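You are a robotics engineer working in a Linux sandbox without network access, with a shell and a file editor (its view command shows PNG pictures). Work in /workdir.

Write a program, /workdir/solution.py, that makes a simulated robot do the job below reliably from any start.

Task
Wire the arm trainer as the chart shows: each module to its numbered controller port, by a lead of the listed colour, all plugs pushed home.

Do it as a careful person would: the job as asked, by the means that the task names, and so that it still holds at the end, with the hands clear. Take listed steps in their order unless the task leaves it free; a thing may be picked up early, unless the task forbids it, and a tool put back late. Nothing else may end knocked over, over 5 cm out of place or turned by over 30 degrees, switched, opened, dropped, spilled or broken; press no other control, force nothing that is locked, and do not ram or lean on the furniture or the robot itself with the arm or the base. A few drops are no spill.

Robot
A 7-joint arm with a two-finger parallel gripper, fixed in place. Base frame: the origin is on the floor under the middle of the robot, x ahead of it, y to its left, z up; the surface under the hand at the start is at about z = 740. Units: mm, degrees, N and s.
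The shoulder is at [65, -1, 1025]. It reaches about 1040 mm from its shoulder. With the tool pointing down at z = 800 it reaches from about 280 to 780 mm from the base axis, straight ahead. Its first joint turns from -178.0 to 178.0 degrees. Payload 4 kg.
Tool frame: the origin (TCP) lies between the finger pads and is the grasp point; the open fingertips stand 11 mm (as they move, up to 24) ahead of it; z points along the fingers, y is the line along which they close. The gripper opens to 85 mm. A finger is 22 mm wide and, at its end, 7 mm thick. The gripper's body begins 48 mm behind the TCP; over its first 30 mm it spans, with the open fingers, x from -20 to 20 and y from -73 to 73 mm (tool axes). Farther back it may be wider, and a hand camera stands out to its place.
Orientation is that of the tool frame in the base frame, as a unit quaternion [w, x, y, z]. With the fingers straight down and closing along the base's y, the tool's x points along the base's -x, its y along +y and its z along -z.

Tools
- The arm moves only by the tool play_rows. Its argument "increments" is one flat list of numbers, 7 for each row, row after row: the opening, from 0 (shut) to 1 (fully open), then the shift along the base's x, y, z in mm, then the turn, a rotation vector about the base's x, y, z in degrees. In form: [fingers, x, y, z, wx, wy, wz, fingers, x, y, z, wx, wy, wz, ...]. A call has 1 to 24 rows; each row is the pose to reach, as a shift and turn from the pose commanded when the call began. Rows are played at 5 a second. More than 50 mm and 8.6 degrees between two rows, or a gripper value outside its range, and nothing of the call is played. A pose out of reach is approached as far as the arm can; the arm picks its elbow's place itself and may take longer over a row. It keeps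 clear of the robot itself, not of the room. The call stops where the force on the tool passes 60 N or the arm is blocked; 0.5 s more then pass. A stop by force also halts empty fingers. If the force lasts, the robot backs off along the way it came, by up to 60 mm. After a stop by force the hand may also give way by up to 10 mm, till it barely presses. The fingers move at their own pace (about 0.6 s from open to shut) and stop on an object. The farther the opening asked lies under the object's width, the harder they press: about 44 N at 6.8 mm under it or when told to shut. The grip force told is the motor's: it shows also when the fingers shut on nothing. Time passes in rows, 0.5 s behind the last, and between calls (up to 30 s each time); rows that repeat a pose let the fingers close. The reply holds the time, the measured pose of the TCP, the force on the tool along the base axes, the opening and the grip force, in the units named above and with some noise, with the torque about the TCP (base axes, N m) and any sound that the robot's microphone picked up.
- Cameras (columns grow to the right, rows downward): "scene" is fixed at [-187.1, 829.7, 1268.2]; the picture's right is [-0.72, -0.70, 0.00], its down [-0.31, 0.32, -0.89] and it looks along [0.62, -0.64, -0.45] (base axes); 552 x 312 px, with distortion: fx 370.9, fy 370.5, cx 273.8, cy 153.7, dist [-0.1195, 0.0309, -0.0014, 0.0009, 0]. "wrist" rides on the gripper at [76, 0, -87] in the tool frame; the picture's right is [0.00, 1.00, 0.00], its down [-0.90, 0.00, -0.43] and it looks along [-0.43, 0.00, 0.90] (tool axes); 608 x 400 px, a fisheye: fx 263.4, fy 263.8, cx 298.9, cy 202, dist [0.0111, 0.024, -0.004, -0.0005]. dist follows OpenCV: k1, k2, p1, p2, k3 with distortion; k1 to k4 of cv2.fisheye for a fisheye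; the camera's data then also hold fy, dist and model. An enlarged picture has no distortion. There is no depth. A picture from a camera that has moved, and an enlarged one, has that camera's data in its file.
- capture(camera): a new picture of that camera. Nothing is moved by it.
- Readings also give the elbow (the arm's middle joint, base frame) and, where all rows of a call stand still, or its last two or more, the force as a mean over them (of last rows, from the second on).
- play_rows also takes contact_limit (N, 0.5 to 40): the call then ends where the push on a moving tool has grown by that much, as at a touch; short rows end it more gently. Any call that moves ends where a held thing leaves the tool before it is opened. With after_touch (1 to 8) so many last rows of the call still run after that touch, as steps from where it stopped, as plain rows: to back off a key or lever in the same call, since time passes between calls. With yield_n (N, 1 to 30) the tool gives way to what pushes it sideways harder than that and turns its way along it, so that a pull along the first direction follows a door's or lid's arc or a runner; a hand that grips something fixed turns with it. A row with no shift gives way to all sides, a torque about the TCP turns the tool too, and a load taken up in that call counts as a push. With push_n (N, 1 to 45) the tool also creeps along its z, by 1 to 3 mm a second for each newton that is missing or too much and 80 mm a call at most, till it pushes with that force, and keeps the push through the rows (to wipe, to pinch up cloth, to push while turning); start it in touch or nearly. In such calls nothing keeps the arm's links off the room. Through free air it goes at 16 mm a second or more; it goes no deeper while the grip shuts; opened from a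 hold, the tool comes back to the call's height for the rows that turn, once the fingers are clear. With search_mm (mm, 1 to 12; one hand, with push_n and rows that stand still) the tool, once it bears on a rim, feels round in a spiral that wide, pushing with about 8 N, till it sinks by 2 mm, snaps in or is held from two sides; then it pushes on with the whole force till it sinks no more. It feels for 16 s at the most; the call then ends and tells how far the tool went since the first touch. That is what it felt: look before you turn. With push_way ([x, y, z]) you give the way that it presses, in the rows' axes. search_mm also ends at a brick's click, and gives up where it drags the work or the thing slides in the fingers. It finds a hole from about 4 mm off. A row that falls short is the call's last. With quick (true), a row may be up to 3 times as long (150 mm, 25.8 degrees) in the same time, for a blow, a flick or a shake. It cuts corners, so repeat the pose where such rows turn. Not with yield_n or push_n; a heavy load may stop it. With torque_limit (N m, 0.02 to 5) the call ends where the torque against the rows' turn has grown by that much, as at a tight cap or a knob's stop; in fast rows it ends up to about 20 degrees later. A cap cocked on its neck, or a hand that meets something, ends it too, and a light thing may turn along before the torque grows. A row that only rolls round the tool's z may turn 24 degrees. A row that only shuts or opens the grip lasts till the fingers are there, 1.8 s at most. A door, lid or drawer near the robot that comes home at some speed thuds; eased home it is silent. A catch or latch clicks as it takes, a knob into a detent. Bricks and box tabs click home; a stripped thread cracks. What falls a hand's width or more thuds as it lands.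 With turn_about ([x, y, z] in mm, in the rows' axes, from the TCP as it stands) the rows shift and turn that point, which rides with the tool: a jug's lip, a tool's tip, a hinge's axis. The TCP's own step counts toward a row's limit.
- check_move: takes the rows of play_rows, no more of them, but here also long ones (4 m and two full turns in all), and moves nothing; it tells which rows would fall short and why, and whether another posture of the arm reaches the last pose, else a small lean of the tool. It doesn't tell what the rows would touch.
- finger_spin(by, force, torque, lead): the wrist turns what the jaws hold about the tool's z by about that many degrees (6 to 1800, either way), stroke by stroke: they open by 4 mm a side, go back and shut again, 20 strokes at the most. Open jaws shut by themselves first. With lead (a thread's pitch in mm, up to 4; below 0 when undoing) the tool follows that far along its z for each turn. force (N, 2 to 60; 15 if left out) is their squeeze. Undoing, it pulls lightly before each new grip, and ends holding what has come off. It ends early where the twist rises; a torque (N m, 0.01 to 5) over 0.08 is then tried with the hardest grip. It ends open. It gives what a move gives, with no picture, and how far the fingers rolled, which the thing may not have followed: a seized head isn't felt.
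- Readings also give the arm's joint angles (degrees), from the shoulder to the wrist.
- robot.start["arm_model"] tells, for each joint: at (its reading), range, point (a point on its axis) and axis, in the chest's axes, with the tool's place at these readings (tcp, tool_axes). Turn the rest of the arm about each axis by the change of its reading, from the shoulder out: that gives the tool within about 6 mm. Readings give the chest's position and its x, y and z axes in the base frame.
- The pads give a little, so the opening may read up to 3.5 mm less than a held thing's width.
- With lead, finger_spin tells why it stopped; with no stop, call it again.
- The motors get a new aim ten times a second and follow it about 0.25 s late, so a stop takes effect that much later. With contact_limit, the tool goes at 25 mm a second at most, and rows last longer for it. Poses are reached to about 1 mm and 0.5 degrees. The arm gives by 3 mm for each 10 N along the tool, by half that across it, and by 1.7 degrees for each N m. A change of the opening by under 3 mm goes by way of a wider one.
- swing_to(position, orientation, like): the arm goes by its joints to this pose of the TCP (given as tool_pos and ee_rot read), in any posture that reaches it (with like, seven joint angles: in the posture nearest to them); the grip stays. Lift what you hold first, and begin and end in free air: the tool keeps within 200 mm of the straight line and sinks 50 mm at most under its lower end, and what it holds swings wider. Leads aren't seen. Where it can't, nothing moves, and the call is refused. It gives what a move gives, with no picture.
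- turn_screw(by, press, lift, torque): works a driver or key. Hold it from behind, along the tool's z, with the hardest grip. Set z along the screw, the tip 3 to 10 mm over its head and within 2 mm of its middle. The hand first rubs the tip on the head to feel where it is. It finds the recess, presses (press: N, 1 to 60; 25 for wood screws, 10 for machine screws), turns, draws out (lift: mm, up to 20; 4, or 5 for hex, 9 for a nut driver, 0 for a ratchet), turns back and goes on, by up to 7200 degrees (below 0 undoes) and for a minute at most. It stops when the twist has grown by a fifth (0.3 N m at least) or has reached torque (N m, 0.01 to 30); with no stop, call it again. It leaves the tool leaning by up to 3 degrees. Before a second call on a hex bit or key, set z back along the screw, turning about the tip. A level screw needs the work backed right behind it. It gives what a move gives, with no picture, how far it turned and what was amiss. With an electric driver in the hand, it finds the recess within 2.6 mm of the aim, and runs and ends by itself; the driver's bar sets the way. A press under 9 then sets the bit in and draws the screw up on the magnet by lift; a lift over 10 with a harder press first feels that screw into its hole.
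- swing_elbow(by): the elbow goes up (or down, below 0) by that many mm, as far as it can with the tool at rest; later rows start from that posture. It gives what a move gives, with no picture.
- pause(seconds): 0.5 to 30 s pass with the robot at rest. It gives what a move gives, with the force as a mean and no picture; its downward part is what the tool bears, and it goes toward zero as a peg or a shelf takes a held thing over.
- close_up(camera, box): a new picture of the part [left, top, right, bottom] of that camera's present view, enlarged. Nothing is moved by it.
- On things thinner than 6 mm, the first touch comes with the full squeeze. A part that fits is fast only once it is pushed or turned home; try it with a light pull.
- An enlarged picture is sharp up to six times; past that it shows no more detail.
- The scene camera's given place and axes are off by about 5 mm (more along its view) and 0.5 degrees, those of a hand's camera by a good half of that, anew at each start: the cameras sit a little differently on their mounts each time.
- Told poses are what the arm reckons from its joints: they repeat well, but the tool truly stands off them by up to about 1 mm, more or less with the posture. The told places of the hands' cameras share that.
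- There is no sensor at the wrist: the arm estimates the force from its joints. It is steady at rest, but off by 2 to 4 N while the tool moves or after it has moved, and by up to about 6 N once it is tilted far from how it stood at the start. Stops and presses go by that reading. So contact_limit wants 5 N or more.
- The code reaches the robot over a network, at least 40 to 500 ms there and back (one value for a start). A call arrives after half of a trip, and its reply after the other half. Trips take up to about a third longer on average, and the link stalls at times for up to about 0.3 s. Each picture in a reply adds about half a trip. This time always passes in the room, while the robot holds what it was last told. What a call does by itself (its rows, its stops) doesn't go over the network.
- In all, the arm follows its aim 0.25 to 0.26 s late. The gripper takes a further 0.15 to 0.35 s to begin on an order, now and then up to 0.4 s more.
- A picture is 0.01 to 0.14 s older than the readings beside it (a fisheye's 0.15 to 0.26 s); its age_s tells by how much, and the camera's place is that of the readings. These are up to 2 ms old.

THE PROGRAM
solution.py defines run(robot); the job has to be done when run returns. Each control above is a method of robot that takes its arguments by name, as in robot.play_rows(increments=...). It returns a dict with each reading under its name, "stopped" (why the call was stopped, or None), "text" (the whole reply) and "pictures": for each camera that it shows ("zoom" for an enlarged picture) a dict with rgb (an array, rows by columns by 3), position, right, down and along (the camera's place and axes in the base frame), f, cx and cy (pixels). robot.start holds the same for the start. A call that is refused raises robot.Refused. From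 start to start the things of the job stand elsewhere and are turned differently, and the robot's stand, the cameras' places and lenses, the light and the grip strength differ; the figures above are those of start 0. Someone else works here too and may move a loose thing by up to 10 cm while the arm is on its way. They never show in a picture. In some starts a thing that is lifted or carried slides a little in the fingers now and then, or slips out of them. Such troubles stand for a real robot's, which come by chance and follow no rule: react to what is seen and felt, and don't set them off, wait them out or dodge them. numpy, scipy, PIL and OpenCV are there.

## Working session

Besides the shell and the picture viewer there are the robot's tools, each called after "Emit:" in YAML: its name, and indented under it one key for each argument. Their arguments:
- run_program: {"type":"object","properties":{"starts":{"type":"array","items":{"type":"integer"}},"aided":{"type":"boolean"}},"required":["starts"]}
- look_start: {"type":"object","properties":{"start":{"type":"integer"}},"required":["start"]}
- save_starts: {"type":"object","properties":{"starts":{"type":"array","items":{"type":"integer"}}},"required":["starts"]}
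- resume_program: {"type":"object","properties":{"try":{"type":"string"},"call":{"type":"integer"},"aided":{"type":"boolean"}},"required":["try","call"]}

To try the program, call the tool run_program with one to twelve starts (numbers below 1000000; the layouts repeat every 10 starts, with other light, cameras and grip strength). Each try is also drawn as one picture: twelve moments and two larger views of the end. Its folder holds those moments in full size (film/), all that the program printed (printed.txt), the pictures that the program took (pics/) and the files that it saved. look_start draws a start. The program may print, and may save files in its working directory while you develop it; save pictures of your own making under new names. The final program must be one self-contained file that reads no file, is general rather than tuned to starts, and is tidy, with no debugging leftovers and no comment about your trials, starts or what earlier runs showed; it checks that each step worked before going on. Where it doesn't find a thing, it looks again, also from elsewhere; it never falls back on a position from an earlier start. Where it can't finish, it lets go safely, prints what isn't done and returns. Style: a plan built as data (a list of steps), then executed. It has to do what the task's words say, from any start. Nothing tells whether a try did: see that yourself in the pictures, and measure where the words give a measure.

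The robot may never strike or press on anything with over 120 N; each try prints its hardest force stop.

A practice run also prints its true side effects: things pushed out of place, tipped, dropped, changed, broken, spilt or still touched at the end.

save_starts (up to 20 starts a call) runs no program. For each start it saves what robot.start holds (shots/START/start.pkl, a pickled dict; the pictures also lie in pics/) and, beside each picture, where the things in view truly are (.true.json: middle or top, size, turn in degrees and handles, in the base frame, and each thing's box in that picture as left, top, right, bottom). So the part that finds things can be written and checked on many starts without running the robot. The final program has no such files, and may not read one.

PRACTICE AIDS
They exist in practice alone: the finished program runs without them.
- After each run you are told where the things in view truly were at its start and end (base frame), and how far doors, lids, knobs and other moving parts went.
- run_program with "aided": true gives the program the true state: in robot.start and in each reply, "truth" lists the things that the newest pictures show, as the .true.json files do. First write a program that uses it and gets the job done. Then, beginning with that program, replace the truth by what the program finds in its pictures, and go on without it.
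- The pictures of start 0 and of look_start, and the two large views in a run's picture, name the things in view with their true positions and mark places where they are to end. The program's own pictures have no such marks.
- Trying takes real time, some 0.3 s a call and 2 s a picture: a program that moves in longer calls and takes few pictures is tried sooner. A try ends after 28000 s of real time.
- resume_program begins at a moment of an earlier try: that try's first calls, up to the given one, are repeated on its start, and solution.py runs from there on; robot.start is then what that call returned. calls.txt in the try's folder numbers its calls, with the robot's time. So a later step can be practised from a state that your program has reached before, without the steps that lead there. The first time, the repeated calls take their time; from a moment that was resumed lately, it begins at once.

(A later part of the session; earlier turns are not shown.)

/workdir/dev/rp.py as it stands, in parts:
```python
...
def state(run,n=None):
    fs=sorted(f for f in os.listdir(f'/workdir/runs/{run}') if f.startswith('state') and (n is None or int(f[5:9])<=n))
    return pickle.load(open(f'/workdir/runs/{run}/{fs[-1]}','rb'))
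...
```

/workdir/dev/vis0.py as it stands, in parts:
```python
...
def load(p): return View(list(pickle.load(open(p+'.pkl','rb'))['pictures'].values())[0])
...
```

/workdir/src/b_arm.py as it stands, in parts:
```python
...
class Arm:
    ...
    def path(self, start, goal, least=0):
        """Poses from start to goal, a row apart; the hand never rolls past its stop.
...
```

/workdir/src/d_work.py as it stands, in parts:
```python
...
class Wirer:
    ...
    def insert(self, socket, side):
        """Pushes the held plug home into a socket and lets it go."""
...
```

Emit:
run_program:
  starts: [21,22,23,24,25,26,27,28]
  aided: true

```text
start 21: the program ran to its end; ended at 2435 s after 1830 calls; force stops 0; side effects: none; picture: runs/012_start21/film.png
truly, at the start (base frame, mm): orange lead middle [331.0, 567.0, 753.0]; orange plug middle [385.0, 487.0, 756.0], turned -39.0 degrees; orange plug middle [412.0, 514.0, 756.0], turned -48.0 degrees; orange lead middle [903.0, 103.0, 753.0]; orange plug middle [822.0, 156.0, 756.0], turned -41.0 degrees; orange plug middle [849.0, 183.0, 756.0], turned -47.0 degrees; yellow lead middle [179.0, 414.0, 753.0]; yellow plug middle [233.0, 334.0, 756.0], turned -39.0 degrees; yellow plug middle [260.0, 361.0, 756.0], turned -48.0 degrees; yellow lead middle [751.0, -51.0, 753.0]; yellow plug middle [670.0, 2.0, 756.0], turned -41.0 degrees; yellow plug middle [697.0, 29.0, 756.0], turned -47.0 degrees; blue lead middle [382.0, 618.0, 753.0]; blue plug middle [436.0, 538.0, 756.0], turned -38.0 degrees; blue plug middle [462.0, 565.0, 756.0], turned -47.0 degrees; blue lead middle [801.0, 1.0, 753.0]
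truly, at the end (base frame, mm): orange lead middle [501.0, 360.0, 839.0]; orange plug middle [554.0, 273.0, 790.0], turned -104.0 degrees; orange plug middle [530.0, 440.0, 790.0], turned -49.0 degrees; orange lead middle [437.0, 278.0, 786.0]; orange plug middle [453.0, 310.0, 786.0], turned 41.0 degrees; orange plug middle [478.0, 289.0, 788.0], turned -4.0 degrees; yellow lead middle [502.0, 271.0, 801.0]; yellow plug middle [507.0, 276.0, 787.0], turned 68.0 degrees; yellow plug middle [530.0, 213.0, 786.0], turned -39.0 degrees; yellow lead middle [678.0, 244.0, 818.0]; yellow plug middle [764.0, 208.0, 790.0], turned 143.0 degrees; yellow plug middle [581.0, 246.0, 790.0], turned -21.0 degrees; blue lead middle [382.0, 618.0, 753.0]; blue plug middle [436.0, 538.0, 756.0], turned -81.0 degrees; blue plug middle [462.0, 565.0, 756.0], turned -47.0 degrees; blue lead middle [801.0, 1.0, 753.0]
Not done: row 1 of the chart (orange lead).
Not done: row 5 of the chart (yellow lead).

start 22: the program ran to its end; ended at 2092 s after 923 calls; force stops 2, the hardest at 569 N; side effects: wr panel was pushed out of place; picture: runs/012_start22/film.png
truly, at the start (base frame, mm): orange lead middle [367.0, 526.0, 753.0]; orange plug middle [424.0, 448.0, 756.0], turned -37.0 degrees; orange plug middle [449.0, 476.0, 756.0], turned -46.0 degrees; orange lead middle [954.0, 82.0, 753.0]; orange plug middle [872.0, 132.0, 756.0], turned -39.0 degrees; orange plug middle [898.0, 160.0, 756.0], turned -45.0 degrees; yellow lead middle [221.0, 368.0, 753.0]; yellow plug middle [277.0, 290.0, 756.0], turned -37.0 degrees; yellow plug middle [303.0, 318.0, 756.0], turned -46.0 degrees; yellow lead middle [807.0, -76.0, 753.0]; yellow plug middle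 [726.0, -27.0, 756.0], turned -39.0 degrees; yellow plug middle [751.0, 1.0, 756.0], turned -45.0 degrees; blue lead middle [416.0, 579.0, 753.0]; blue plug middle [473.0, 501.0, 756.0], turned -36.0 degrees; blue plug middle [498.0, 529.0, 756.0], turned -45.0 degrees; blue lead middle [856.0, -24.0, 753.0]
truly, at the end (base frame, mm): orange lead middle [367.0, 526.0, 753.0]; orange plug middle [424.0, 448.0, 756.0], turned -32.0 degrees; orange plug middle [449.0, 476.0, 756.0], turned -32.0 degrees; orange lead middle [744.0, 235.0, 827.0]; orange plug middle [805.0, 209.0, 788.0], turned 102.0 degrees; orange plug middle [752.0, 285.0, 791.0], turned 149.0 degrees; yellow lead middle [753.0, 104.0, 796.0]; yellow plug middle [816.0, 147.0, 790.0], turned -12.0 degrees; yellow plug middle [775.0, 88.0, 776.0], turned 6.0 degrees; yellow lead middle [838.0, -129.0, 752.0]; yellow plug middle [765.0, -61.0, 756.0], turned -118.0 degrees; yellow plug middle [805.0, -43.0, 756.0], turned -22.0 degrees; blue lead middle [416.0, 579.0, 753.0]; blue plug middle [473.0, 501.0, 756.0], turned -32.0 degrees; blue plug middle [498.0, 529.0, 756.0], turned -18.0 degrees; blue lead middle [902.0, -101.0, 750.0]
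Not done: row 1 of the chart (orange lead).
Not done: row 5 of the chart (yellow lead).
Not done: row 4 of the chart (yellow lead).
Not done: row 3 of the chart (orange lead).

start 23: the program ran to its end; ended at 945 s after 594 calls; force stops 0; side effects: none; picture: runs/012_start23/film.png
truly, at the start (base frame, mm): orange lead middle [389.0, 501.0, 753.0]; orange plug middle [443.0, 421.0, 756.0], turned -39.0 degrees; orange plug middle [470.0, 448.0, 756.0], turned -48.0 degrees; orange lead middle [961.0, 37.0, 753.0]; orange plug middle [881.0, 90.0, 756.0], turned -41.0 degrees; orange plug middle [908.0, 117.0, 756.0], turned -46.0 degrees; yellow lead middle [237.0, 347.0, 753.0]; yellow plug middle [291.0, 267.0, 756.0], turned -39.0 degrees; yellow plug middle [318.0, 294.0, 756.0], turned -48.0 degrees; yellow lead middle [809.0, -116.0, 753.0]; yellow plug middle [729.0, -64.0, 756.0], turned -41.0 degrees; yellow plug middle [756.0, -37.0, 756.0], turned -46.0 degrees; blue lead middle [440.0, 552.0, 753.0]; blue plug middle [494.0, 472.0, 756.0], turned -37.0 degrees; blue plug middle [520.0, 499.0, 756.0], turned -46.0 degrees; blue lead middle [860.0, -65.0, 753.0]
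truly, at the end (base frame, mm): orange lead middle [533.0, 271.0, 836.0]; orange plug middle [587.0, 201.0, 791.0], turned 69.0 degrees; orange plug middle [564.0, 369.0, 791.0], turned -50.0 degrees; orange lead middle [961.0, 37.0, 753.0]; orange plug middle [881.0, 90.0, 756.0], turned -44.0 degrees; orange plug middle [908.0, 117.0, 756.0], turned -53.0 degrees; yellow lead middle [521.0, -21.0, 695.0]; yellow plug middle [594.0, 49.0, 790.0], turned 90.0 degrees; yellow plug middle [517.0, -25.0, 540.0], turned 173.0 degrees; yellow lead middle [797.0, 87.0, 780.0]; yellow plug middle [766.0, -28.0, 758.0], turned 40.0 degrees; yellow plug middle [797.0, 135.0, 790.0], turned -129.0 degrees; blue lead middle [440.0, 552.0, 753.0]; blue plug middle [494.0, 472.0, 756.0], turned -22.0 degrees; blue plug middle [520.0, 499.0, 756.0], turned -41.0 degrees; blue lead middle [855.0, -69.0, 753.0]
Not done: row 1 of the chart (orange lead).
Not done: row 5 of the chart (yellow lead).
Not done: row 4 of the chart (yellow lead).

start 24: the program ran to its end; ended at 1002 s after 517 calls; force stops 0; side effects: none; picture: runs/012_start24/film.png
truly, at the start (base frame, mm): orange lead middle [376.0, 476.0, 753.0]; orange plug middle [430.0, 396.0, 756.0], turned -39.0 degrees; orange plug middle [457.0, 423.0, 756.0], turned -48.0 degrees; orange lead middle [946.0, 10.0, 753.0]; orange plug middle [866.0, 63.0, 756.0], turned -41.0 degrees; orange plug middle [893.0, 90.0, 756.0], turned -47.0 degrees; yellow lead middle [224.0, 323.0, 753.0]; yellow plug middle [278.0, 243.0, 756.0], turned -39.0 degrees; yellow plug middle [304.0, 270.0, 756.0], turned -48.0 degrees; yellow lead middle [794.0, -143.0, 753.0]; yellow plug middle [714.0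, -90.0, 756.0], turned -41.0 degrees; yellow plug middle [741.0, -63.0, 756.0], turned -47.0 degrees; blue lead middle [427.0, 527.0, 753.0]; blue plug middle [481.0, 447.0, 756.0], turned -38.0 degrees; blue plug middle [508.0, 474.0, 756.0], turned -47.0 degrees; blue lead middle [845.0, -92.0, 753.0]
truly, at the end (base frame, mm): orange lead middle [562.0, 271.0, 854.0]; orange plug middle [598.0, 181.0, 792.0], turned 160.0 degrees; orange plug middle [575.0, 349.0, 790.0], turned -48.0 degrees; orange lead middle [595.0, 281.0, 844.0]; orange plug middle [653.0, 271.0, 790.0], turned -29.0 degrees; orange plug middle [545.0, 235.0, 790.0], turned 31.0 degrees; yellow lead middle [641.0, 168.0, 808.0]; yellow plug middle [652.0, 128.0, 791.0], turned 145.0 degrees; yellow plug middle [730.0, 193.0, 791.0], turned -38.0 degrees; yellow lead middle [718.0, 126.0, 847.0]; yellow plug middle [625.0, 154.0, 790.0], turned 70.0 degrees; yellow plug middle [808.0, 115.0, 790.0], turned 39.0 degrees; blue lead middle [427.0, 527.0, 753.0]; blue plug middle [481.0, 447.0, 756.0], turned -94.0 degrees; blue plug middle [508.0, 474.0, 756.0], turned -116.0 degrees; blue lead middle [844.0, -91.0, 753.0]

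start 25: the program ran to its end; ended at 1922 s after 1033 calls; force stops 0; side effects: none; picture: runs/012_start25/film.png
truly, at the start (base frame, mm): orange lead middle [329.0, 499.0, 753.0]; orange plug middle [383.0, 419.0, 756.0], turned -39.0 degrees; orange plug middle [410.0, 446.0, 756.0], turned -48.0 degrees; orange lead middle [901.0, 35.0, 753.0]; yellow lead middle [177.0, 346.0, 753.0]; yellow plug middle [231.0, 266.0, 756.0], turned -39.0 degrees; yellow plug middle [258.0, 293.0, 756.0], turned -48.0 degrees; yellow lead middle [749.0, -119.0, 753.0]; yellow plug middle [695.0, -39.0, 756.0], turned -47.0 degrees; blue lead middle [380.0, 550.0, 753.0]; blue plug middle [434.0, 470.0, 756.0], turned -38.0 degrees; blue plug middle [461.0, 497.0, 756.0], turned -47.0 degrees; blue lead middle [799.0, -67.0, 753.0]; blue plug middle [719.0, -15.0, 756.0], turned -40.0 degrees; green lead middle [228.0, 396.0, 753.0]; green plug middle [282.0, 317.0, 756.0], turned -49.0 degrees
truly, at the end (base frame, mm): orange lead middle [507.0, 434.0, 777.0]; orange plug middle [372.0, 478.0, 756.0], turned 79.0 degrees; orange plug middle [527.0, 372.0, 791.0], turned 146.0 degrees; orange lead middle [544.0, 336.0, 818.0]; orange plug middle [498.0, 258.0, 791.0], turned 34.0 degrees; orange plug middle [606.0, 295.0, 790.0], turned 51.0 degrees; yellow lead middle [639.0, 185.0, 833.0]; yellow plug middle [685.0, 219.0, 791.0], turned 142.0 degrees; yellow plug middle [607.0, 152.0, 790.0], turned 109.0 degrees; yellow lead middle [749.0, -119.0, 753.0]; yellow plug middle [668.0, -66.0, 756.0], turned -34.0 degrees; yellow plug middle [695.0, -39.0, 756.0], turned -56.0 degrees; blue lead middle [381.0, 550.0, 753.0]; blue plug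 middle [442.0, 476.0, 756.0], turned -12.0 degrees; blue plug middle [460.0, 498.0, 756.0], turned -42.0 degrees; blue lead middle [799.0, -67.0, 753.0]
Not done: row 3 of the chart (orange lead).
Not done: row 4 of the chart (yellow lead).

start 26: the program ran to its end; ended at 846 s after 510 calls; force stops 0; side effects: none; picture: runs/012_start26/film.png
truly, at the start (base frame, mm): orange lead middle [404.0, 486.0, 753.0]; orange plug middle [458.0, 407.0, 756.0], turned -39.0 degrees; orange plug middle [485.0, 434.0, 756.0], turned -48.0 degrees; orange lead middle [977.0, 24.0, 753.0]; yellow lead middle [253.0, 333.0, 753.0]; yellow plug middle [307.0, 253.0, 756.0], turned -39.0 degrees; yellow plug middle [334.0, 280.0, 756.0], turned -48.0 degrees; yellow lead middle [826.0, -130.0, 753.0]; yellow plug middle [772.0, -50.0, 756.0], turned -46.0 degrees; blue lead middle [455.0, 538.0, 753.0]; blue plug middle [509.0, 458.0, 756.0], turned -37.0 degrees; blue plug middle [536.0, 485.0, 756.0], turned -46.0 degrees; blue lead middle [876.0, -79.0, 753.0]; blue plug middle [796.0, -26.0, 756.0], turned -40.0 degrees; green lead middle [304.0, 384.0, 753.0]; green plug middle [358.0, 304.0, 756.0], turned -49.0 degrees
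truly, at the end (base frame, mm): orange lead middle [589.0, 284.0, 846.0]; orange plug middle [630.0, 194.0, 792.0], turned 160.0 degrees; orange plug middle [605.0, 360.0, 790.0], turned -60.0 degrees; orange lead middle [644.0, 220.0, 813.0]; orange plug middle [684.0, 283.0, 790.0], turned 142.0 degrees; orange plug middle [576.0, 246.0, 790.0], turned 120.0 degrees; yellow lead middle [734.0, 169.0, 817.0]; yellow plug middle [762.0, 206.0, 790.0], turned 140.0 degrees; yellow plug middle [684.0, 140.0, 790.0], turned 112.0 degrees; yellow lead middle [906.0, -21.0, 772.0]; yellow plug middle [1000.0, 7.0, 759.0], turned 91.0 degrees; yellow plug middle [946.0, 8.0, 758.0], turned -166.0 degrees; blue lead middle [455.0, 537.0, 753.0]; blue plug middle [509.0, 458.0, 756.0], turned -109.0 degrees; blue plug middle [536.0, 485.0, 756.0], turned -64.0 degrees; blue lead middle [875.0, -79.0, 753.0]
Not done: row 4 of the chart (yellow lead).

start 27: the program ran to its end; ended at 3081 s after 2160 calls; force stops 0; side effects: none; picture: runs/012_start27/film.png
truly, at the start (base frame, mm): orange lead middle [403.0, 499.0, 753.0]; orange plug middle [457.0, 419.0, 756.0], turned -38.0 degrees; orange plug middle [484.0, 446.0, 756.0], turned -48.0 degrees; orange lead middle [976.0, 37.0, 753.0]; orange plug middle [896.0, 90.0, 756.0], turned -41.0 degrees; orange plug middle [923.0, 117.0, 756.0], turned -46.0 degrees; yellow lead middle [252.0, 345.0, 753.0]; yellow plug middle [306.0, 265.0, 756.0], turned -38.0 degrees; yellow plug middle [333.0, 292.0, 756.0], turned -48.0 degrees; yellow lead middle [825.0, -117.0, 753.0]; yellow plug middle [745.0, -65.0, 756.0], turned -41.0 degrees; blue lead middle [453.0, 550.0, 753.0]; blue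 plug middle [508.0, 471.0, 756.0], turned -37.0 degrees; blue plug middle [534.0, 498.0, 756.0], turned -46.0 degrees; blue lead middle [876.0, -65.0, 753.0]; blue plug middle [795.0, -13.0, 756.0], turned -40.0 degrees
truly, at the end (base frame, mm): orange lead middle [488.0, 516.0, 761.0]; orange plug middle [438.0, 500.0, 756.0], turned 15.0 degrees; orange plug middle [444.0, 478.0, 758.0], turned -130.0 degrees; orange lead middle [622.0, 242.0, 800.0]; orange plug middle [574.0, 259.0, 790.0], turned 31.0 degrees; orange plug middle [599.0, 221.0, 789.0], turned 55.0 degrees; yellow lead middle [970.0, 100.0, 754.0]; yellow plug middle [975.0, 43.0, 757.0], turned -71.0 degrees; yellow plug middle [1037.0, 55.0, 750.0], turned -38.0 degrees; yellow lead middle [622.0, 135.0, 831.0]; yellow plug middle [656.0, 179.0, 790.0], turned -63.0 degrees; yellow plug middle [591.0, 148.0, 786.0], turned -154.0 degrees; blue lead middle [453.0, 550.0, 753.0]; blue plug middle [508.0, 470.0, 756.0], turned 73.0 degrees; blue plug middle [534.0, 498.0, 756.0], turned 24.0 degrees; blue lead middle [884.0, -66.0, 753.0]
Not done: row 1 of the chart (orange lead).
Not done: row 5 of the chart (yellow lead).
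Not done: row 3 of the chart (orange lead).
Not done: row 4 of the chart (yellow lead).

start 28: the program ran to its end; ended at 64 s after 35 calls; force stops 0; side effects: none; picture: runs/012_start28/film.png
truly, at the start (base frame, mm): orange lead middle [326.0, 500.0, 753.0]; orange plug middle [382.0, 422.0, 756.0], turned -37.0 degrees; orange plug middle [408.0, 449.0, 756.0], turned -47.0 degrees; orange lead middle [909.0, 51.0, 753.0]; orange plug middle [828.0, 101.0, 756.0], turned -40.0 degrees; orange plug middle [854.0, 129.0, 756.0], turned -45.0 degrees; yellow lead middle [179.0, 343.0, 753.0]; yellow plug middle [234.0, 264.0, 756.0], turned -37.0 degrees; yellow plug middle [260.0, 292.0, 756.0], turned -47.0 degrees; yellow lead middle [762.0, -107.0, 753.0]; yellow plug middle [680.0, -56.0, 756.0], turned -40.0 degrees; yellow plug middle [706.0, -28.0, 756.0], turned -45.0 degrees; blue lead middle [376.0, 552.0, 753.0]; blue plug middle [432.0, 474.0, 756.0], turned -36.0 degrees; blue plug middle [458.0, 502.0, 756.0], turned -45.0 degrees; blue lead middle [811.0, -54.0, 753.0]
truly, at the end (base frame, mm): orange lead middle [326.0, 500.0, 753.0]; orange plug middle [382.0, 422.0, 756.0], turned -39.0 degrees; orange plug middle [408.0, 449.0, 756.0], turned -49.0 degrees; orange lead middle [909.0, 51.0, 753.0]; orange plug middle [828.0, 101.0, 756.0], turned -38.0 degrees; orange plug middle [854.0, 129.0, 756.0], turned -43.0 degrees; yellow lead middle [179.0, 343.0, 753.0]; yellow plug middle [234.0, 264.0, 756.0], turned -39.0 degrees; yellow plug middle [260.0, 292.0, 756.0], turned -49.0 degrees; yellow lead middle [762.0, -107.0, 753.0]; yellow plug middle [680.0, -56.0, 756.0], turned -38.0 degrees; yellow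 plug middle [706.0, -28.0, 756.0], turned -43.0 degrees; blue lead middle [376.0, 552.0, 753.0]; blue plug middle [432.0, 474.0, 756.0], turned -38.0 degrees; blue plug middle [458.0, 502.0, 756.0], turned -47.0 degrees; blue lead middle [811.0, -54.0, 753.0]
Not done: nothing is wired, since the chart's rows aren't made out.
```

```bash
cd /workdir; for s in 21 22 23 24 25 26 27 28; do echo "== $s $(tail -1 runs/012_start$s/log.txt)"; grep -h "TROUBLE" runs/012_start$s/log.txt | sed 's/^\[[0-9]*\] //' | cut -c1-70 | sort | uniq -c | sort -rn; echo "homes $(grep -c '\] home' runs/012_start$s/log.txt) pokes $(grep -c '\] depth' runs/012_start$s/log.txt) picks $(grep -c '\] pick' runs/012_start$s/log.txt) sweeps $(grep -c SWEEP runs/012_start$s/log.txt)"; done; grep -v '   \.\. ' runs/012_start28/log.txt | cut -c1-200
```

```text
== 21 [1830] END cpu 316.67 real 5503.40
     10 TROUBLE the plug doesn't go in
      6 TROUBLE the plug has slid too far in the fingers
      5 TROUBLE the fingers didn't close on the plug alone
      1 TROUBLE the orange plug isn't made out in the fingers
      1 TROUBLE the arm didn't get where it should
      1 TROUBLE in letting go the arm didn't get where it should
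homes 8 pokes 135 picks 30 sweeps 15
== 22 [923] END cpu 279.68 real 3645.82
     28 TROUBLE the fingers didn't close on the plug alone
      4 TROUBLE the plug has slid too far in the fingers
      3 TROUBLE the fingers can't get at the yellow plug
      3 TROUBLE the arm didn't get where it should
      1 TROUBLE a move was stopped: stopped in row 2: the force on the tool pa
homes 3 pokes 8 picks 41 sweeps 5
== 23 [594] END cpu 214.18 real 1885.55
     12 TROUBLE the fingers can't get at the yellow plug
     11 TROUBLE the fingers can't get at the orange plug
      4 TROUBLE the yellow plug isn't where it was
      3 TROUBLE the fingers landed on something
      2 TROUBLE the arm didn't get where it should
      1 TROUBLE in letting go the arm didn't get where it should
homes 5 pokes 15 picks 10 sweeps 5
== 24 [517] END cpu 109.51 real 2143.83
      2 TROUBLE the fingers didn't close on the plug alone
      1 TROUBLE the arm didn't get where it should
      1 TROUBLE swing_to was refused: it found no way there; nothing moved
      1 TROUBLE in letting go the arm didn't get where it should
homes 10 pokes 13 picks 16 sweeps 2
== 25 [1033] END cpu 240.46 real 4151.22
     17 TROUBLE the fingers landed on something
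      3 TROUBLE the plug doesn't go in
      2 TROUBLE the plug has slid too far in the fingers
      2 TROUBLE the arm didn't get where it should
      1 TROUBLE the fingers didn't close on the plug alone
      1 TROUBLE the fingers can't get at the orange plug
      1 TROUBLE a move was stopped: stopped in row 1: the held thing left the 
homes 6 pokes 36 picks 33 sweeps 17
== 26 [510] END cpu 132.72 real 1719.97
      6 TROUBLE the arm didn't get where it should
      5 TROUBLE swing_to was refused: it found no way there; nothing moved
      1 TROUBLE in letting go the arm didn't get where it should
homes 6 pokes 10 picks 20 sweeps 0
== 27 [2160] END cpu 407.74 real 6444.13
     16 TROUBLE the plug doesn't go in
      8 TROUBLE the plug has slid too far in the fingers
      5 TROUBLE the fingers didn't close on the plug alone
      4 TROUBLE the orange plug isn't where it was
      4 TROUBLE swing_to was refused: it found no way there; nothing moved
      3 TROUBLE in letting go the arm didn't get where it should
      2 TROUBLE the fingers landed on something
      1 TROUBLE a move was stopped: stopped in row 2: the held thing left the 
homes 4 pokes 158 picks 42 sweeps 0
== 28 [35] END cpu 18.72 real 106.56
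homes 0 pokes 0 picks 0 sweeps 0
[13] mount [-0.69, -2.61, 3.64] [-0.13, -0.07, 0.6] deck [543.97, 196.88, 780.72] -44.07
[15] felt 0.18 [543.9, 196.9, 804.7]
[16] mount [-0.64, -2.56, 3.7] [-0.12, -0.07, 0.59] deck [543.97, 196.88, 780.9] -44.04
[17] SWING [461.0, 111.8, 1066.5] from [461.0, 111.8, 1066.5] [123.7, -33.9, 79.8, 100.4, 34.0, 71.3, -1.7]
[21] deck [-0.0, 0.0, 0.0] -0.00 marks 1062
[23] chart the chart's rows aren't made out
[27] deck [-1.25, -1.65, 0.0] 0.01 marks 538
[29] chart the chart's rows aren't made out
[33] deck [0.58, 1.77, 0.0] 0.01 marks 559
[35] chart the chart's rows aren't made out
[35] END cpu 18.72 real 106.56
```

```bash
cd /workdir; cat > dev/t.py <<'E'
import re,glob,numpy as np
np.set_printoptions(precision=1,suppress=True,linewidth=200)
for f in sorted(glob.glob('/workdir/runs/012_*/log.txt')):
    rows=[]
    for l in open(f):
        m=re.match(r'\[(\d+)\]\s+TRUE (\[.*?\]) tilt (\S+) est (\S+) force (\S+)',l)
        if m: rows.append([int(m[1]),*eval(m[2]),float(m[3]),float(m[4]),float(m[5])])
    if not rows: continue
    r=np.array(rows); up=r[:,5]<30
    print(f[14:25],len(r),'force',np.median(r[:,6]))
    for nm,q in (('lying',r[~up]),('upright',r[up])):
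        if len(q): print('  ',nm,len(q),'med',np.median(q[:,1:4],0),'p90',np.percentile(abs(q[:,1:4]-np.median(q[:,1:4],0)),90,axis=0),'tilt err',np.percentile(abs(np.minimum(q[:,4],180-q[:,4])-np.minimum(q[:,5],180-q[:,5])),[50,75,90,100]))
E
python dev/t.py
```

```text
012_start21 180 force 37.8
   lying 25 med [ 2.5  0.8 -4.1] p90 [1.5 1.1 1.2] tilt err [ 0.5  1.   2.2 39.4]
   upright 155 med [ 1.9  0.9 -3.3] p90 [1.1 1.4 1.5] tilt err [ 0.8  1.6  2.8 36.5]
012_start22 25 force 34.6
   lying 8 med [-0.2 -2.7 -1.5] p90 [1.2 2.  1.1] tilt err [0.7 0.8 1.  1.5]
   upright 17 med [-0.7 -3.  -0.4] p90 [0.5 0.5 1.3] tilt err [0.6 0.8 0.9 2. ]
012_start23 25 force 26.7
   lying 6 med [-1.7 -0.1  3.3] p90 [0.5 0.6 0.8] tilt err [0.6 0.7 0.8 0.9]
   upright 19 med [-2.8  0.6  3. ] p90 [0.8 0.7 0.9] tilt err [0.5 0.8 1.  1.5]
012_start24 26 force 35.7
   lying 11 med [ 1.7 -0.7 -0.3] p90 [2.  2.1 0.3] tilt err [0.3 0.7 0.9 1.4]
   upright 15 med [-0.5  0.4 -1. ] p90 [0.9 1.1 1.2] tilt err [0.4 0.6 0.7 1.2]
012_start25 65 force 34.7
   lying 13 med [-1.7  0.2  1.3] p90 [2.3 1.3 0.8] tilt err [ 0.4  0.9  1.6 10.6]
   upright 52 med [-2.3  0.3  1.3] p90 [0.7 0.6 1.3] tilt err [0.8 2.6 4.6 5.9]
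012_start26 21 force 22.7
   lying 11 med [ 0.6  0.6 -0.1] p90 [0.7 0.8 0.7] tilt err [0.3 0.5 0.6 0.8]
   upright 10 med [ 0.2  0.3 -0.4] p90 [0.6 0.9 0.8] tilt err [0.5 0.6 0.7 0.9]
012_start27 200 force 39.8
   lying 32 med [ 3.9  0.  -5. ] p90 [1.4 1.2 1.4] tilt err [ 0.8  1.   1.6 11.2]
   upright 168 med [ 3.3 -0.2 -4.7] p90 [1.1 0.8 1.6] tilt err [0.7 1.2 3.7 5.9]
```

```bash
cd /workdir; grep -h "\] mount\|felt" runs/012_*/log.txt | cut -c1-150; sed -n '1,/^def hand_points/p' src/c_survey.py
```

```text
[13] mount [0.77, 0.39, -3.13] [0.11, -0.37, -0.38] deck [541.55, 259.43, 780.43] -44.07
[15] felt -1.13 [541.8, 258.9, 803.1]
[16] mount [0.61, 0.17, -3.51] [0.01, -0.34, -0.37] deck [541.56, 259.46, 779.3] -44.08
[13] mount [-4.19, -1.14, 7.65] [0.11, 0.54, -0.25] deck [585.38, 224.82, 782.09] -42.59
[15] felt -3.49 [585.8, 224.8, 802.4]
[16] mount [-4.51, -2.07, 6.4] [-0.25, 0.62, -0.43] deck [585.33, 224.67, 778.6] -42.52
[13] mount [3.94, 0.95, -1.58] [0.12, -0.01, 0.57] deck [598.84, 192.45, 780.96] -44.82
[15] felt -0.96 [598.7, 192.8, 803.8]
[16] mount [3.89, 0.77, -1.91] [0.04, 0.01, 0.56] deck [598.84, 192.46, 780.0] -44.83
[13] mount [-1.15, 2.38, 1.51] [-0.24, 0.36, 0.09] deck [584.16, 167.61, 780.6] -44.83
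[15] felt -0.40 [584.7, 167.2, 804.0]
[16] mount [-1.18, 2.31, 1.28] [-0.28, 0.37, 0.08] deck [584.17, 167.6, 780.2] -44.83
[13] mount [1.19, -1.99, 2.36] [0.1, -0.2, -0.1] deck [539.99, 188.61, 779.67] -44.55
[15] felt 0.73 [540.5, 188.1, 804.2]
[16] mount [1.14, -1.85, 2.83] [0.17, -0.2, -0.05] deck [539.96, 188.64, 780.4] -44.59
[13] mount [3.23, -4.08, -3.74] [0.08, -0.19, -0.04] deck [615.18, 177.81, 779.67] -44.29
[15] felt 0.43 [615.4, 178.0, 803.9]
[16] mount [3.17, -4.01, -3.51] [0.12, -0.18, -0.0] deck [615.15, 177.81, 780.1] -44.33
[13] mount [0.86, 4.92, -7.47] [0.39, 0.17, -0.33] deck [613.51, 190.84, 780.69] -44.07
[15] felt -0.89 [614.1, 191.0, 803.6]
[16] mount [0.7, 4.57, -7.9] [0.28, 0.19, -0.27] deck [613.51, 190.82, 779.8] -44.14
[13] mount [-0.69, -2.61, 3.64] [-0.13, -0.07, 0.6] deck [543.97, 196.88, 780.72] -44.07
[15] felt 0.18 [543.9, 196.9, 804.7]
[16] mount [-0.64, -2.56, 3.7] [-0.12, -0.07, 0.59] deck [543.97, 196.88, 780.9] -44.04
# ---------------------------------------------------------------------------- the survey

def find_mat(pictures):
    """The rough frame of the trainer's deck, from the blue mat; its y points away from the robot."""
    points = raster((-1200, 1200, -1200, 1200), 10) + (TABLE_Z + 15) * UP
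    blue = 0
    for view in map(View.of, pictures):
        red, green, tint = cv2.split(cv2.GaussianBlur(view.rgb * white_balance(view.rgb), (0, 0), 1))
        mask = (tint - red > 0.13 * (tint + 15)) & (tint > 1.03 * green) & (tint > 35)
        blue = np.maximum(blue, view.sample(points, mask.astype(np.float32)))
    fits = []
    for angle in range(0, 180, 2):
        x, y, _ = abs(raster((-550, 551, -551, 550), 10) @ euler("Z", angle)).transpose(2, 0, 1)
        shape = 1.5 * ((x < MAT[1]) & (y < MAT[3])) - 0.5 * ((x < MAT[1] + 40) & (y < MAT[3] + 40))
        score = cv2.filter2D(blue, -1, shape.astype(np.float32), borderType=cv2.BORDER_CONSTANT)
        fits.append((score.max() / (shape > 0).sum(), angle, score.argmax()))
    share, angle, index = max(fits)
    if share < 0.25:
        return None
    centre = points.reshape(-1, 3)[index] + 25 * UP
    return frame(euler("Z", angle if heading(angle + 90) @ centre > 0 else angle - 180), centre)


def search_mat(arm):
    """Finds the mat in the first pictures, or else by looking round."""
    deck = find_mat(arm.robot.start["pictures"].values())
    pictures = []
    for side in (60, 20, -20, -60):
        if deck is not None:
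            break
        arm.move(frame(attitude(side, 25), 450 * heading(side) + (TABLE_Z + 380) * UP))
        pictures += arm.call("capture", camera="wrist")["pictures"].values()
        deck = find_mat(pictures)
    if deck is None:
        raise Trouble("the trainer's mat is nowhere to be seen")
    return deck


def calibrate(views, deck, doubt):
    """The camera's true mount and the sockets' places, from the rings that several views show.

    doubt is how far the deck's height may be off.
    """
    groups = []
    for view in views:
        for ring in find_rings(view, deck, (-260, 260, -200, 200), 0.72):
            group = next((g for g in groups if norm(g[0][1] - ring) < 15), None)
            if group is None:
                groups.append(group := [])
            group.append((view, ring))
    groups = sorted(groups, key=len, reverse=True)[:SOCKETS]
    if len(groups) < SOCKETS or len(groups[-1]) < 2:
        return None
    index = np.array([k for k, group in enumerate(groups) for _ in group])
    to_camera = np.array([inv(view.pose) for group in groups for view, _ in group])
    seen = np.array([apply(inv(view.pose), ring) for group in groups for view, ring in group])

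    def unpack(x):
        heights = np.full(SOCKETS, deck[2, 3] + doubt * x[6])
        return frame(turn(x[3:6]), x[:3]), np.column_stack([x[7:].reshape(-1, 2), heights])

    def residuals(x):
        mount, sockets = unpack(x)
        local = apply(inv(mount) @ to_camera, sockets[index, None] - RING_DEPTH * UP)[:, 0]
        errors = local[:, :2] - seen[:, :2] / seen[:, 2:] * local[:, 2:]
        return np.concatenate([errors.ravel() / 0.3, x[:3] / 3, x[3:6] / 0.4, x[6:7]])

    guess = np.concatenate([np.zeros(7), *[group[0][1][:2] for group in groups]])
    return unpack(least_squares(residuals, guess, loss="soft_l1").x)


def lettering(shade):
    """The writing in a strip (bright on dark), cut out and brought to a standard size."""
    shade = cv2.normalize(shade.astype(np.float32), None, 0, 255, cv2.NORM_MINMAX).astype(np.uint8)
    _, ink = cv2.threshold(shade, 0, 1, cv2.THRESH_OTSU)
    letters = [part for part in blobs(ink) if np.ptp(part[:, 1]) > 0.18 * len(ink)
               and part.min() > 0 and (part.max(0) < np.array(ink.shape[::-1]) - 1).all()]
    if not letters:
        raise Trouble("some writing can't be read")
    x, y, width, height = cv2.boundingRect(np.vstack(letters).astype(np.int32))
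    cut = cv2.resize(shade[y:y + height, x:x + width].astype(np.float32), (96, 24), interpolation=cv2.INTER_AREA)
    cut = cv2.GaussianBlur(cut, (0, 0), 1.2)
    return (cut - cut.mean()).ravel() / norm(cut - cut.mean())


def pair_up(written, printed):
    """For each piece of writing on the chart, the index of the same one on the trainer."""
    likeness = np.array(written) @ np.array(printed).T
    rows, matches = linear_sum_assignment(-likeness)
    dbg("likeness", likeness[rows, matches], "next", np.sort(likeness, 1)[:, -2])  #D
    if np.sort(likeness[rows, matches])[1] < 0.35:      # the last one is told by being left over
        raise Trouble("the chart's writing doesn't match the trainer's")
    return matches


def chart_bars(view, gains, count):
    """The chart's coloured bars from top to bottom, as (colour, left end, right end)."""
    balanced = cv2.GaussianBlur(view.rgb * white_balance(view.rgb), (0, 0), 0.7)
    pale, bright = balanced.min(2), balanced.max(2)
    paper = morph(pale, cv2.MORPH_DILATE, 6) > 0.7 * np.percentile(pale, 90)
    masks = colour_masks(view.rgb, gains)
    bars = []
    for part in blobs(((bright - pale > 0.3 * (bright + 25)) & paper).astype(np.uint8)):
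        shares = {colour: mask[part[:, 1], part[:, 0]].mean() for colour, mask in masks.items()}
        if len(part) < 80 or max(shares.values()) < 0.4:
            continue
        along, across = np.linalg.svd(part - part.mean(0), full_matrices=False)[2]
        reach = part @ along * np.sign(along[0])
        if 3 < np.ptp(reach) / (np.ptp(part @ across) + 1) < 14:
            ends = part[reach < reach.min() + 2].mean(0), part[reach > reach.max() - 2].mean(0)
            bars.append((len(part), max(shares, key=shares.get), *ends))
    if len(bars) < count:
        raise Trouble("the chart isn't fully in view")
    bars = sorted(bars, key=lambda bar: -bar[0])[:count]
    return sorted((bar[1:] for bar in bars), key=lambda bar: bar[1][1] + bar[2][1])


def chart_layout(bars):
    """Maps the chart (a bar runs from x = 0 to 1; y counts rows) to pixels."""
    ends = np.array([end for bar in bars for end in bar[1:]])
    sheet = grid(range(len(bars)), (0, 1))[:, ::-1]
    warp, _ = cv2.findHomography(sheet, ends)

    def to_pixels(points):
        return cv2.perspectiveTransform(np.array(points, np.float32, ndmin=3), warp)

    if warp is None or norm(to_pixels(sheet)[0] - ends, axis=1).max() > 0.06 * norm(ends[1] - ends[0]):
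        raise Trouble("the chart's rows aren't made out")
    return to_pixels


def read_chart(arm, deck, gains, count):
    """The chart's rows as (colour, lettering of the number, lettering of the name)."""
    wide = arm.photo(apply(deck, grid((-330, 330), (200, 440), (0,)).tolist() + [[0, 400, 260]]))
    extent = chart_layout(chart_bars(wide, gains, count))(grid((-0.4, 2.2), (-0.8, count - 0.2)))[0]
    rays = np.column_stack([(extent - wide.centre) / wide.focal, np.ones(4)])
    view = arm.photo(apply(wide.pose, 500 * rays))
    bars = chart_bars(view, gains, count)
    to_pixels = chart_layout(bars)

    def strip(left, right, row):
        points = np.dstack(np.meshgrid(np.arange(left, right, 0.003), row + np.linspace(-0.46, 0.46, 48)))
        return lettering(255 - cv2.remap(view.rgb.max(2), to_pixels(points), None, cv2.INTER_LINEAR,
                                         borderMode=cv2.BORDER_REPLICATE))

    return [(bar[0], strip(-0.27, -0.02, row), strip(1.015, 2.04, row)) for row, bar in enumerate(bars)]


def hand_points(opening):
```

```bash
cd /workdir; sed -n '/^def hand_points/,$p' src/c_survey.py
```

```text
def hand_points(opening):
    """Points on the fingers' ends and on the rest of the hand, in the tool frame."""
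    sides = np.array([-1, 1])
    pads = np.vstack([grid((-PAD, 0, PAD), sides * (opening / 2 + 1), (FINGERTIP, 12)),
                      grid((-PAD, 0, PAD), sides * (opening / 2 + 7), (FINGERTIP, 15)),
                      grid((-PAD, PAD), sides * (opening / 2 + 14), (14, 2))])
    round_parts = [heading(np.arange(0, 360, 30.0)) * radius + z * UP
                   for radius, z in ((40, -78), (40, -105), (44, -140), (48, -190), (52, -250), (55, -310))]
    rest = np.vstack([grid((-PAD, PAD), sides * (opening / 2 + 16), (-12,)),
                      grid((-14, 14), sides * 44, (-25,)), grid((-14, 14), sides * 56, (-45,)),
                      grid((-14, 14), sides * 68, (-68,)), grid((-20, 20), (-20, 0, 20), (-16, -38, -60)),
                      grid((-54,), (-16, 0, 16), (-83, -102, -122)),
                      grid((68, 87), (-13, 13), (-82,)), grid((95,), (-13, 13), (-102,)),
                      grid((75,), (-45, -15, 15, 45), (-145, -170)), *round_parts])
    return pads, rest


class Relief:
    """How high things stand on the table, as a map from above."""

    STEP, HALF = 2.0, 760

    def __init__(self, centre):
        self.corner = centre[:2] - self.HALF
        self.heights = np.full((int(2 * self.HALF / self.STEP),) * 2, TABLE_Z, np.float32)

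    def cells(self, points):
        return np.clip(np.rint((points[..., :2] - self.corner) / self.STEP).astype(int), 0, len(self.heights) - 1)

    def add(self, pose, box, top):
        """Puts a block on the map, given in the frame of a pose."""
        outline = apply(pose, corners(box, top))
        block = cv2.fillConvexPoly(np.zeros(self.heights.shape, np.uint8), self.cells(outline), 1) > 0
        self.heights[block] = np.maximum(self.heights[block], outline[:, 2].max())

    def at(self, points, image=None):
        cells = self.cells(points)
        return (self.heights if image is None else image)[cells[..., 1], cells[..., 0]]

    def copy(self, margin=0):
        other = Relief(self.corner + self.HALF)
        other.heights = morph(self.heights, cv2.MORPH_DILATE, margin / self.STEP) if margin else self.heights.copy()
        return other


Plug = namedtuple("Plug", "colour pose strand agreement", defaults=(0, 1))


class Bench:
    """What is known of the trainer and the leads; `look` brings it up to date."""

    def __init__(self, arm):
        self.arm = arm
        arm.fingers(AJAR)
        self.home = search_mat(arm)                     # the deck's frame as it stood at first
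        views = self.view_sockets()
        self.settle(*calibrate(views, self.home, 20))
        self.touch_deck()
        self.settle(*calibrate(views, self.home, 0))
        self.seated = {}                                # socket: its plug, posed in the deck's frame
        self.gains = self.marks = None

    def view_sockets(self):
        """Pictures of the trainer from several sides, enough to show all its sockets."""
        views = []
        stands = [(155, 30, 320), (90, 20, 340), (20, 30, 320), (90, 48, 380), (130, 15, 300), (50, 15, 300)]
        for number, (side, lean, distance) in enumerate(stands):
            side += bearing(self.home[:3, 0])
            self.arm.move(self.arm.aimed(place(self.home) - 70 * heading(side), distance, side, lean))
            views += [self.arm.photo(apply(self.home, corners(box)))
                      for box in ((-170, 50, -150, 165), (10, 230, -150, 165))]
            if number >= 3 and calibrate(views, self.home, 20):
                return views
        raise Trouble("not all of the trainer's sockets are found")

    def settle(self, mount, sockets):
        """Takes over a calibration, and lays the deck's frame in the middle of the ports."""
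        self.arm.mount = mount
        gaps = np.sort(norm(sockets[:, None] - sockets, axis=2))[:, 1]
        self.ports, self.modules = np.split(np.argsort(gaps), 2)        # the ports stand closer together
        ports = sockets[self.ports]
        along = np.linalg.svd(ports - ports.mean(0))[2][0]
        self.deck = self.home = frame(euler("Z", bearing(along * np.sign(along @ self.home[:3, 0]))), ports.mean(0))
        self.layout = apply(inv(self.deck), sockets)
        dbg("mount", place(mount), turn_between(frame(), mount), "deck", place(self.deck), bearing(self.deck[:3, 0]))  #D

    def touch_deck(self):
        """Feels the deck's height with the fingertips, between the rows of ports."""
        above = frame(attitude(bearing(self.home[:3, 0]) + 165, 0), place(self.home) + (FINGERTIP + 10) * UP)
        self.arm.move(shifted(above, 60 * UP), above)
        if self.arm.feel(-20 * UP, step=1.5):
            felt = place(self.arm.pose)[2] - FINGERTIP - self.home[2, 3]
            dbg("felt", felt, place(self.arm.pose))  #D
            if abs(felt) < 5:
                self.home = shifted(self.home, felt * UP)
        self.arm.move(shifted(above, 60 * UP))

    def socket(self, index):
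        return apply(self.deck, self.layout[index])

    def read_wiring(self):
        """The chart's rows as (colour, port's socket, module's socket, port's place on the chart)."""
        for across in (0, -120, 120):
            try:
                self.look(across)
                names = [self.printed(socket, MODULE_LABEL) for socket in self.modules]
                numbers = [self.printed(socket, (-16, 16, 9, 28) if self.layout[socket, 1] > 0
                                        else (-16, 16, -28, -9)) for socket in self.ports]
                self.arm.move(self.arm.aimed(apply(self.home, [across, 190, 0]), 460,
                                             bearing(self.home[:3, 1]), 58))
                colours, chart_numbers, chart_names = zip(*read_chart(self.arm, self.home, self.gains, len(names)))
                return list(zip(colours, self.ports[pair_up(chart_numbers, numbers)],
                                self.modules[pair_up(chart_names, names)]))
            except Trouble as trouble:
                dbg("chart", trouble)  #D
                reason = trouble
        raise reason

    def printed(self, socket, box):
        return lettering(self.top.sample(apply(self.deck, self.layout[socket] + raster(box, 0.3))).min(2))

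    def look(self, across=0.0):
        """Looks down on it all, from the middle or from farther along the mat."""
        side = bearing(self.home[:3, 1])
        axes = attitude(side, 16)
        eye = apply(self.home, [across, -70, 420 - DECK])
        self.arm.move(frame(axes, eye - axes @ place(self.arm.camera_in_tool)))
        self.arm.unwind()
        self.top = self.top_view()
        if self.gains is None:
            self.gains = white_balance(self.top.sample(apply(self.deck, raster(PLATE, 1))))
        self.masks = colour_masks(self.top.rgb, self.gains)
        self.follow_trainer()
        for socket in list(self.seated):
            if find_rings(self.top, shifted(self.deck, self.socket(socket) - place(self.deck)),
                          (-13, 13, -13, 13), 0.75):
                dbg("UNSEATED", socket)  #D
                del self.seated[socket]
        self.map_relief()
        self.find_plugs()
        dbg_top(self)  #D

    def top_view(self):
        """Three enlarged pictures, put together as one that looks straight down."""
        views = [self.arm.photo(apply(self.home, corners((left, left + 400, -200, 215), -DECK)))
                 for left in (-560, 160, -200)]
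        pose = frame(self.home[:3, :3] @ euler("X", 180), place(views[0].pose))
        (x, y, height), step = apply(inv(self.home), place(pose)) + DECK * UP, 0.7
        top = View(np.zeros((int(560 / step), int(1240 / step), 3), np.uint8), pose, [height / step] * 2,
                   ((620 + x) / step, (290 - y) / step))
        quad = apply(self.home, corners(PLATE))
        for view in views:
            warp = cv2.getPerspectiveTransform(*[v.project(quad).astype(np.float32) for v in (view, top)])
            cv2.warpPerspective(view.rgb, warp, top.rgb.shape[1::-1], top.rgb, borderMode=cv2.BORDER_TRANSPARENT)
        return top

    def follow_trainer(self):
        """Finds the deck anew by the marks that are printed on it."""
        points = apply(self.deck, raster((-340, 340, -270, 270), 0.6))
        features, traits = cv2.SIFT_create(3000).detectAndCompute(self.top.sample(points).min(2), None)
        found = apply(self.deck, [(0.6 * f.pt[0] - 340, 270 - 0.6 * f.pt[1], 0) for f in features])
        if self.marks is None:
            local = apply(inv(self.deck), found)
            left, right, near, far = MODULE_LABEL
            offset = local[:, None] - self.layout[self.modules]
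            flat = ((abs(local[:, 0]) < CONTROLLER[1] - 5) & (abs(local[:, 1]) < CONTROLLER[3] - 3)
                    | ((offset[..., 0] > left) & (offset[..., 0] < right)
                       & (offset[..., 1] > near) & (offset[..., 1] < far)).any(1))
            self.marks = local[flat, :2], traits[flat]
        pairs = [(a.queryIdx, a.trainIdx) for a, b in cv2.BFMatcher().knnMatch(self.marks[1], traits, k=2)
                 if a.distance < 0.85 * b.distance]
        if len(pairs) < 12:
            raise Trouble("the trainer isn't made out")
        before, now = self.marks[0][[a for a, _ in pairs]], found[[b for _, b in pairs], :2]
        motion, agree = cv2.estimateAffinePartial2D(before, now, ransacReprojThreshold=1.2)
        if motion is None or agree.sum() < 12:
            raise Trouble("the trainer isn't made out")
        before, now = before[agree[:, 0] > 0].mean(0), now[agree[:, 0] > 0].mean(0)
        axes = euler("Z", bearing(motion[:, 0]))
        self.deck = frame(axes, [*(now - axes[:2, :2] @ before), self.deck[2, 3]])
        dbg("deck", apply(inv(self.home), place(self.deck)), round(float(bearing(self.deck[:3, 0]) - bearing(self.home[:3, 0])), 2), "marks", int(agree.sum()))  #D

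    def map_relief(self):
        """Maps what a plug can lie on (ground) and what the hand has to keep off (solid)."""
        self.ground = Relief(place(self.home))
        self.ground.add(self.home, MAT, -DECK)
        self.ground.add(self.deck, PLATE, 8 - DECK)
        self.ground.add(self.deck, CONTROLLER, 0)
        modules = [self.deck @ frame(origin=self.layout[socket]) for socket in self.modules]
        for module in modules:
            self.ground.add(module, MODULE, 0)
        self.solid = self.ground.copy()
        for module in modules:
            self.solid.add(module, MODULE_PART, 27)
        for socket in self.seated:
            self.solid.add(self.deck @ frame(origin=self.layout[socket]), (-7, 7, -7, 7), PLUG_HEIGHT)
        for rise in range(0, 400, 50):                  # the chart leans back behind the mat
            self.solid.add(self.home, (-340, 340, 205 + rise / 4, 700), rise + 20)
        self.solid.add(self.home, (MAT[1] + 15, 740, -60, 500), 40)     # things may lie beside it

    def lying_at(self, pixel):
        """Where the middle of a plug is that lies on the ground and shows at this pixel."""
        points = self.top.on_level(pixel, np.arange(self.deck[2, 3] + BODY[2], TABLE_Z, -0.5))
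        return points[np.argmax(points[:, 2] - BODY[2] <= self.ground.at(points) + 0.01)]

    def find_plugs(self):
        """Finds the loose plugs, and for each the strand of cable that it belongs to."""
        self.loose, self.strands = [], {}
        clues, scale = Clues(self.top, self.gains, place(self.home)), self.top.scale(place(self.home))

        def cover(image, pose, half_sizes, value):
            box = self.top.project(apply(pose, grid((-1, 1), (-1, 1), (-1, 1)) * half_sizes))
            cv2.fillConvexPoly(image, cv2.convexHull(np.rint(box).astype(np.int32)), value)

        for colour, mask in self.masks.items():
            joined, found = mask.copy(), []
            thickness = cv2.distanceTransform(morph(mask, cv2.MORPH_CLOSE, 0.8 * scale), cv2.DIST_L2, 5) / scale
            for socket, plug in self.seated.items():
                if plug.colour == colour:
                    cover(thickness, self.deck @ plug.pose, BODY + 2, 0)
            while thickness.max() > 3.4:            # thicker than cable
                pixel = np.unravel_index(thickness.argmax(), thickness.shape)[::-1]
                start = frame(origin=self.lying_at(pixel))
                rough, _ = clues.fit(start, colour, np.diag([5, 5, 0]), (0, 0, 180), effort=20)
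                pose, agreement = max((clues.fit(guess, colour, np.diag([2, 2, 0]), (15, 10, 10), effort=15)
                                       for guess in (rough, rough @ REVERSED)), key=lambda fit: fit[1])
                dbg2("blob", colour, apply(inv(self.home), place(pose)), bearing(pose[:3, 0]), agreement, thickness.max())  #D
                cover(thickness, start, (7, 7, 0), 0)
                on_part = self.solid.at(place(pose)) > self.ground.at(place(pose))      # parts have colours too
                if agreement > 0.6 + 0.28 * on_part and all(norm(place(pose) - place(p)) > 10 for p, _ in found):
                    middle = self.lying_at(self.top.project(place(pose)))
                    found.append((frame(euler("Z", bearing(pose[:3, 0])), middle), agreement))
                    cover(thickness, pose, BODY + 1, 0)
                    cover(joined, pose, (25, 1, 0), 1)
            self.strands[colour] = cv2.connectedComponents(morph(joined, cv2.MORPH_DILATE, 3 * scale))[1]
            self.loose += [Plug(colour, pose, self.strand_at(colour, place(pose)), agreement)
                           for pose, agreement in found]

    def strand_at(self, colour, point):
        strands = self.strands[colour]
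        x, y = np.clip(np.rint(self.top.project(point)).astype(int), 0, np.array(strands.shape[::-1]) - 1)
        return strands[y, x]
```

```bash
cd /workdir; cat > dev/t.py <<'E'
import sys,re,glob; sys.path.insert(0,'/workdir/dev')
from rp import *
for run in ['011_start20','011_start23']+[f'012_start{s}' for s in range(21,29)]:
    st=state(run,30); L=st['layout']; m=L[st['modules']]; p=L[st['ports']]
    o=np.lexsort((m[:,0].round(-1),m[:,1].round(-1))); m=m[o]
    print(run,'mz',st['mount'][2,3].round(1),'span',(m[3,0]-m[0,0]).round(2),(m[9,0]-m[6,0]).round(2),(m[6:,1].mean()-m[:4,1].mean()).round(2),'ports',np.ptp(p[:,0]).round(2),np.ptp(p[:,1]).round(2), m[:,:2].mean(0))
print(m)
E
python dev/t.py; python -c "
import json
for t in json.load(open('shots/3/pics/000_scene.true.json'))[:60]: print(t['name'],end='; ')"; sed -n '/^def find_rings/,/^# /p' src/a_base.py
```

```text
011_start20 mz 2.7 span 330.38 330.3 230.22 ports 152.11 42.06 [30.04  7.99]
011_start23 mz -7.3 span 331.72 331.61 230.99 ports 152.73 42.24 [30.21  8.02]
012_start21 mz -3.5 span 334.77 -111.74 233.47 ports 154.22 42.68 [30.37  8.2 ]
012_start22 mz 6.4 span 331.86 330.5 230.56 ports 152.35 42.28 [30.24  7.87]
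012_start23 mz -1.9 span 326.53 326.3 227.43 ports 150.36 41.6 [29.56  7.88]
012_start24 mz 1.3 span 330.62 330.5 230.38 ports 152.27 42.1 [30.01  8.01]
012_start25 mz 2.8 span 328.2 328.15 228.58 ports 151.07 41.75 [30.07  7.91]
012_start26 mz -3.5 span 330.73 330.8 230.48 ports 152.31 42.1 [30.05  8.01]
012_start27 mz -7.9 span 335.69 335.53 233.87 ports 154.7 42.76 [30.61  8.04]
012_start28 mz 3.7 span 327.53 326.96 228.18 ports 150.79 41.72 [29.59  7.96]
[[-134.09 -106.37    0.  ]
 [ -24.75 -106.19    0.  ]
 [  84.36 -106.16    0.  ]
 [ 193.44 -105.84    0.  ]
 [-134.16    7.92    0.  ]
 [ 193.29    8.05    0.  ]
 [-134.13  122.18    0.  ]
 [ -24.99  121.94    0.  ]
 [  84.14  122.03    0.  ]
 [ 192.82  122.03    0.  ]]
def find_rings(view, plane, box, least):
    """The empty sockets that show within a box on a plane, best first."""
    step, half = 0.4, 23
    radius = np.hypot(*np.mgrid[-half:half + 1, -half:half + 1]) * step
    ring = 1.0 * ((radius > 4.4) & (radius < 7.6)) + 0.8 * ((radius > 2.2) & (radius < 3.0))
    points = apply(plane, raster(box, step))
    score = cv2.matchTemplate(view.sample(points).min(2).astype(np.float32),
                              cv2.GaussianBlur(ring.astype(np.float32), (0, 0), 0.8), cv2.TM_CCOEFF_NORMED)
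    peaks = (score == morph(score, cv2.MORPH_DILATE, 10)) & (score > least)
    found = []
    for y, x in sorted(np.argwhere(peaks[1:-1, 1:-1]) + 1, key=lambda at: -score[at[0], at[1]]):
        dx, dy = [(a - c) / (2 * (a - 2 * b + c) - 1e-9)
                  for a, b, c in (score[y, x - 1:x + 2], score[y - 1:y + 2, x])]
        found.append(points[y + half, x + half] + plane[:3, :2] @ [dx * step, -dy * step])
    return found


# ---------------------------------------------------------------------------- a plug in a pictureTraceback (most recent call last):
  File "<string>", line 3, in <module>
    for t in json.load(open('shots/3/pics/000_scene.true.json'))[:60]: print(t['name'],end='; ')
             ~~~~~~~~~~~~~~~~~~~~~~~~~~~~~~~~~~~~~~~~~~~~~~~~~~~^^^^^
KeyError: slice(None, 60, None)
```

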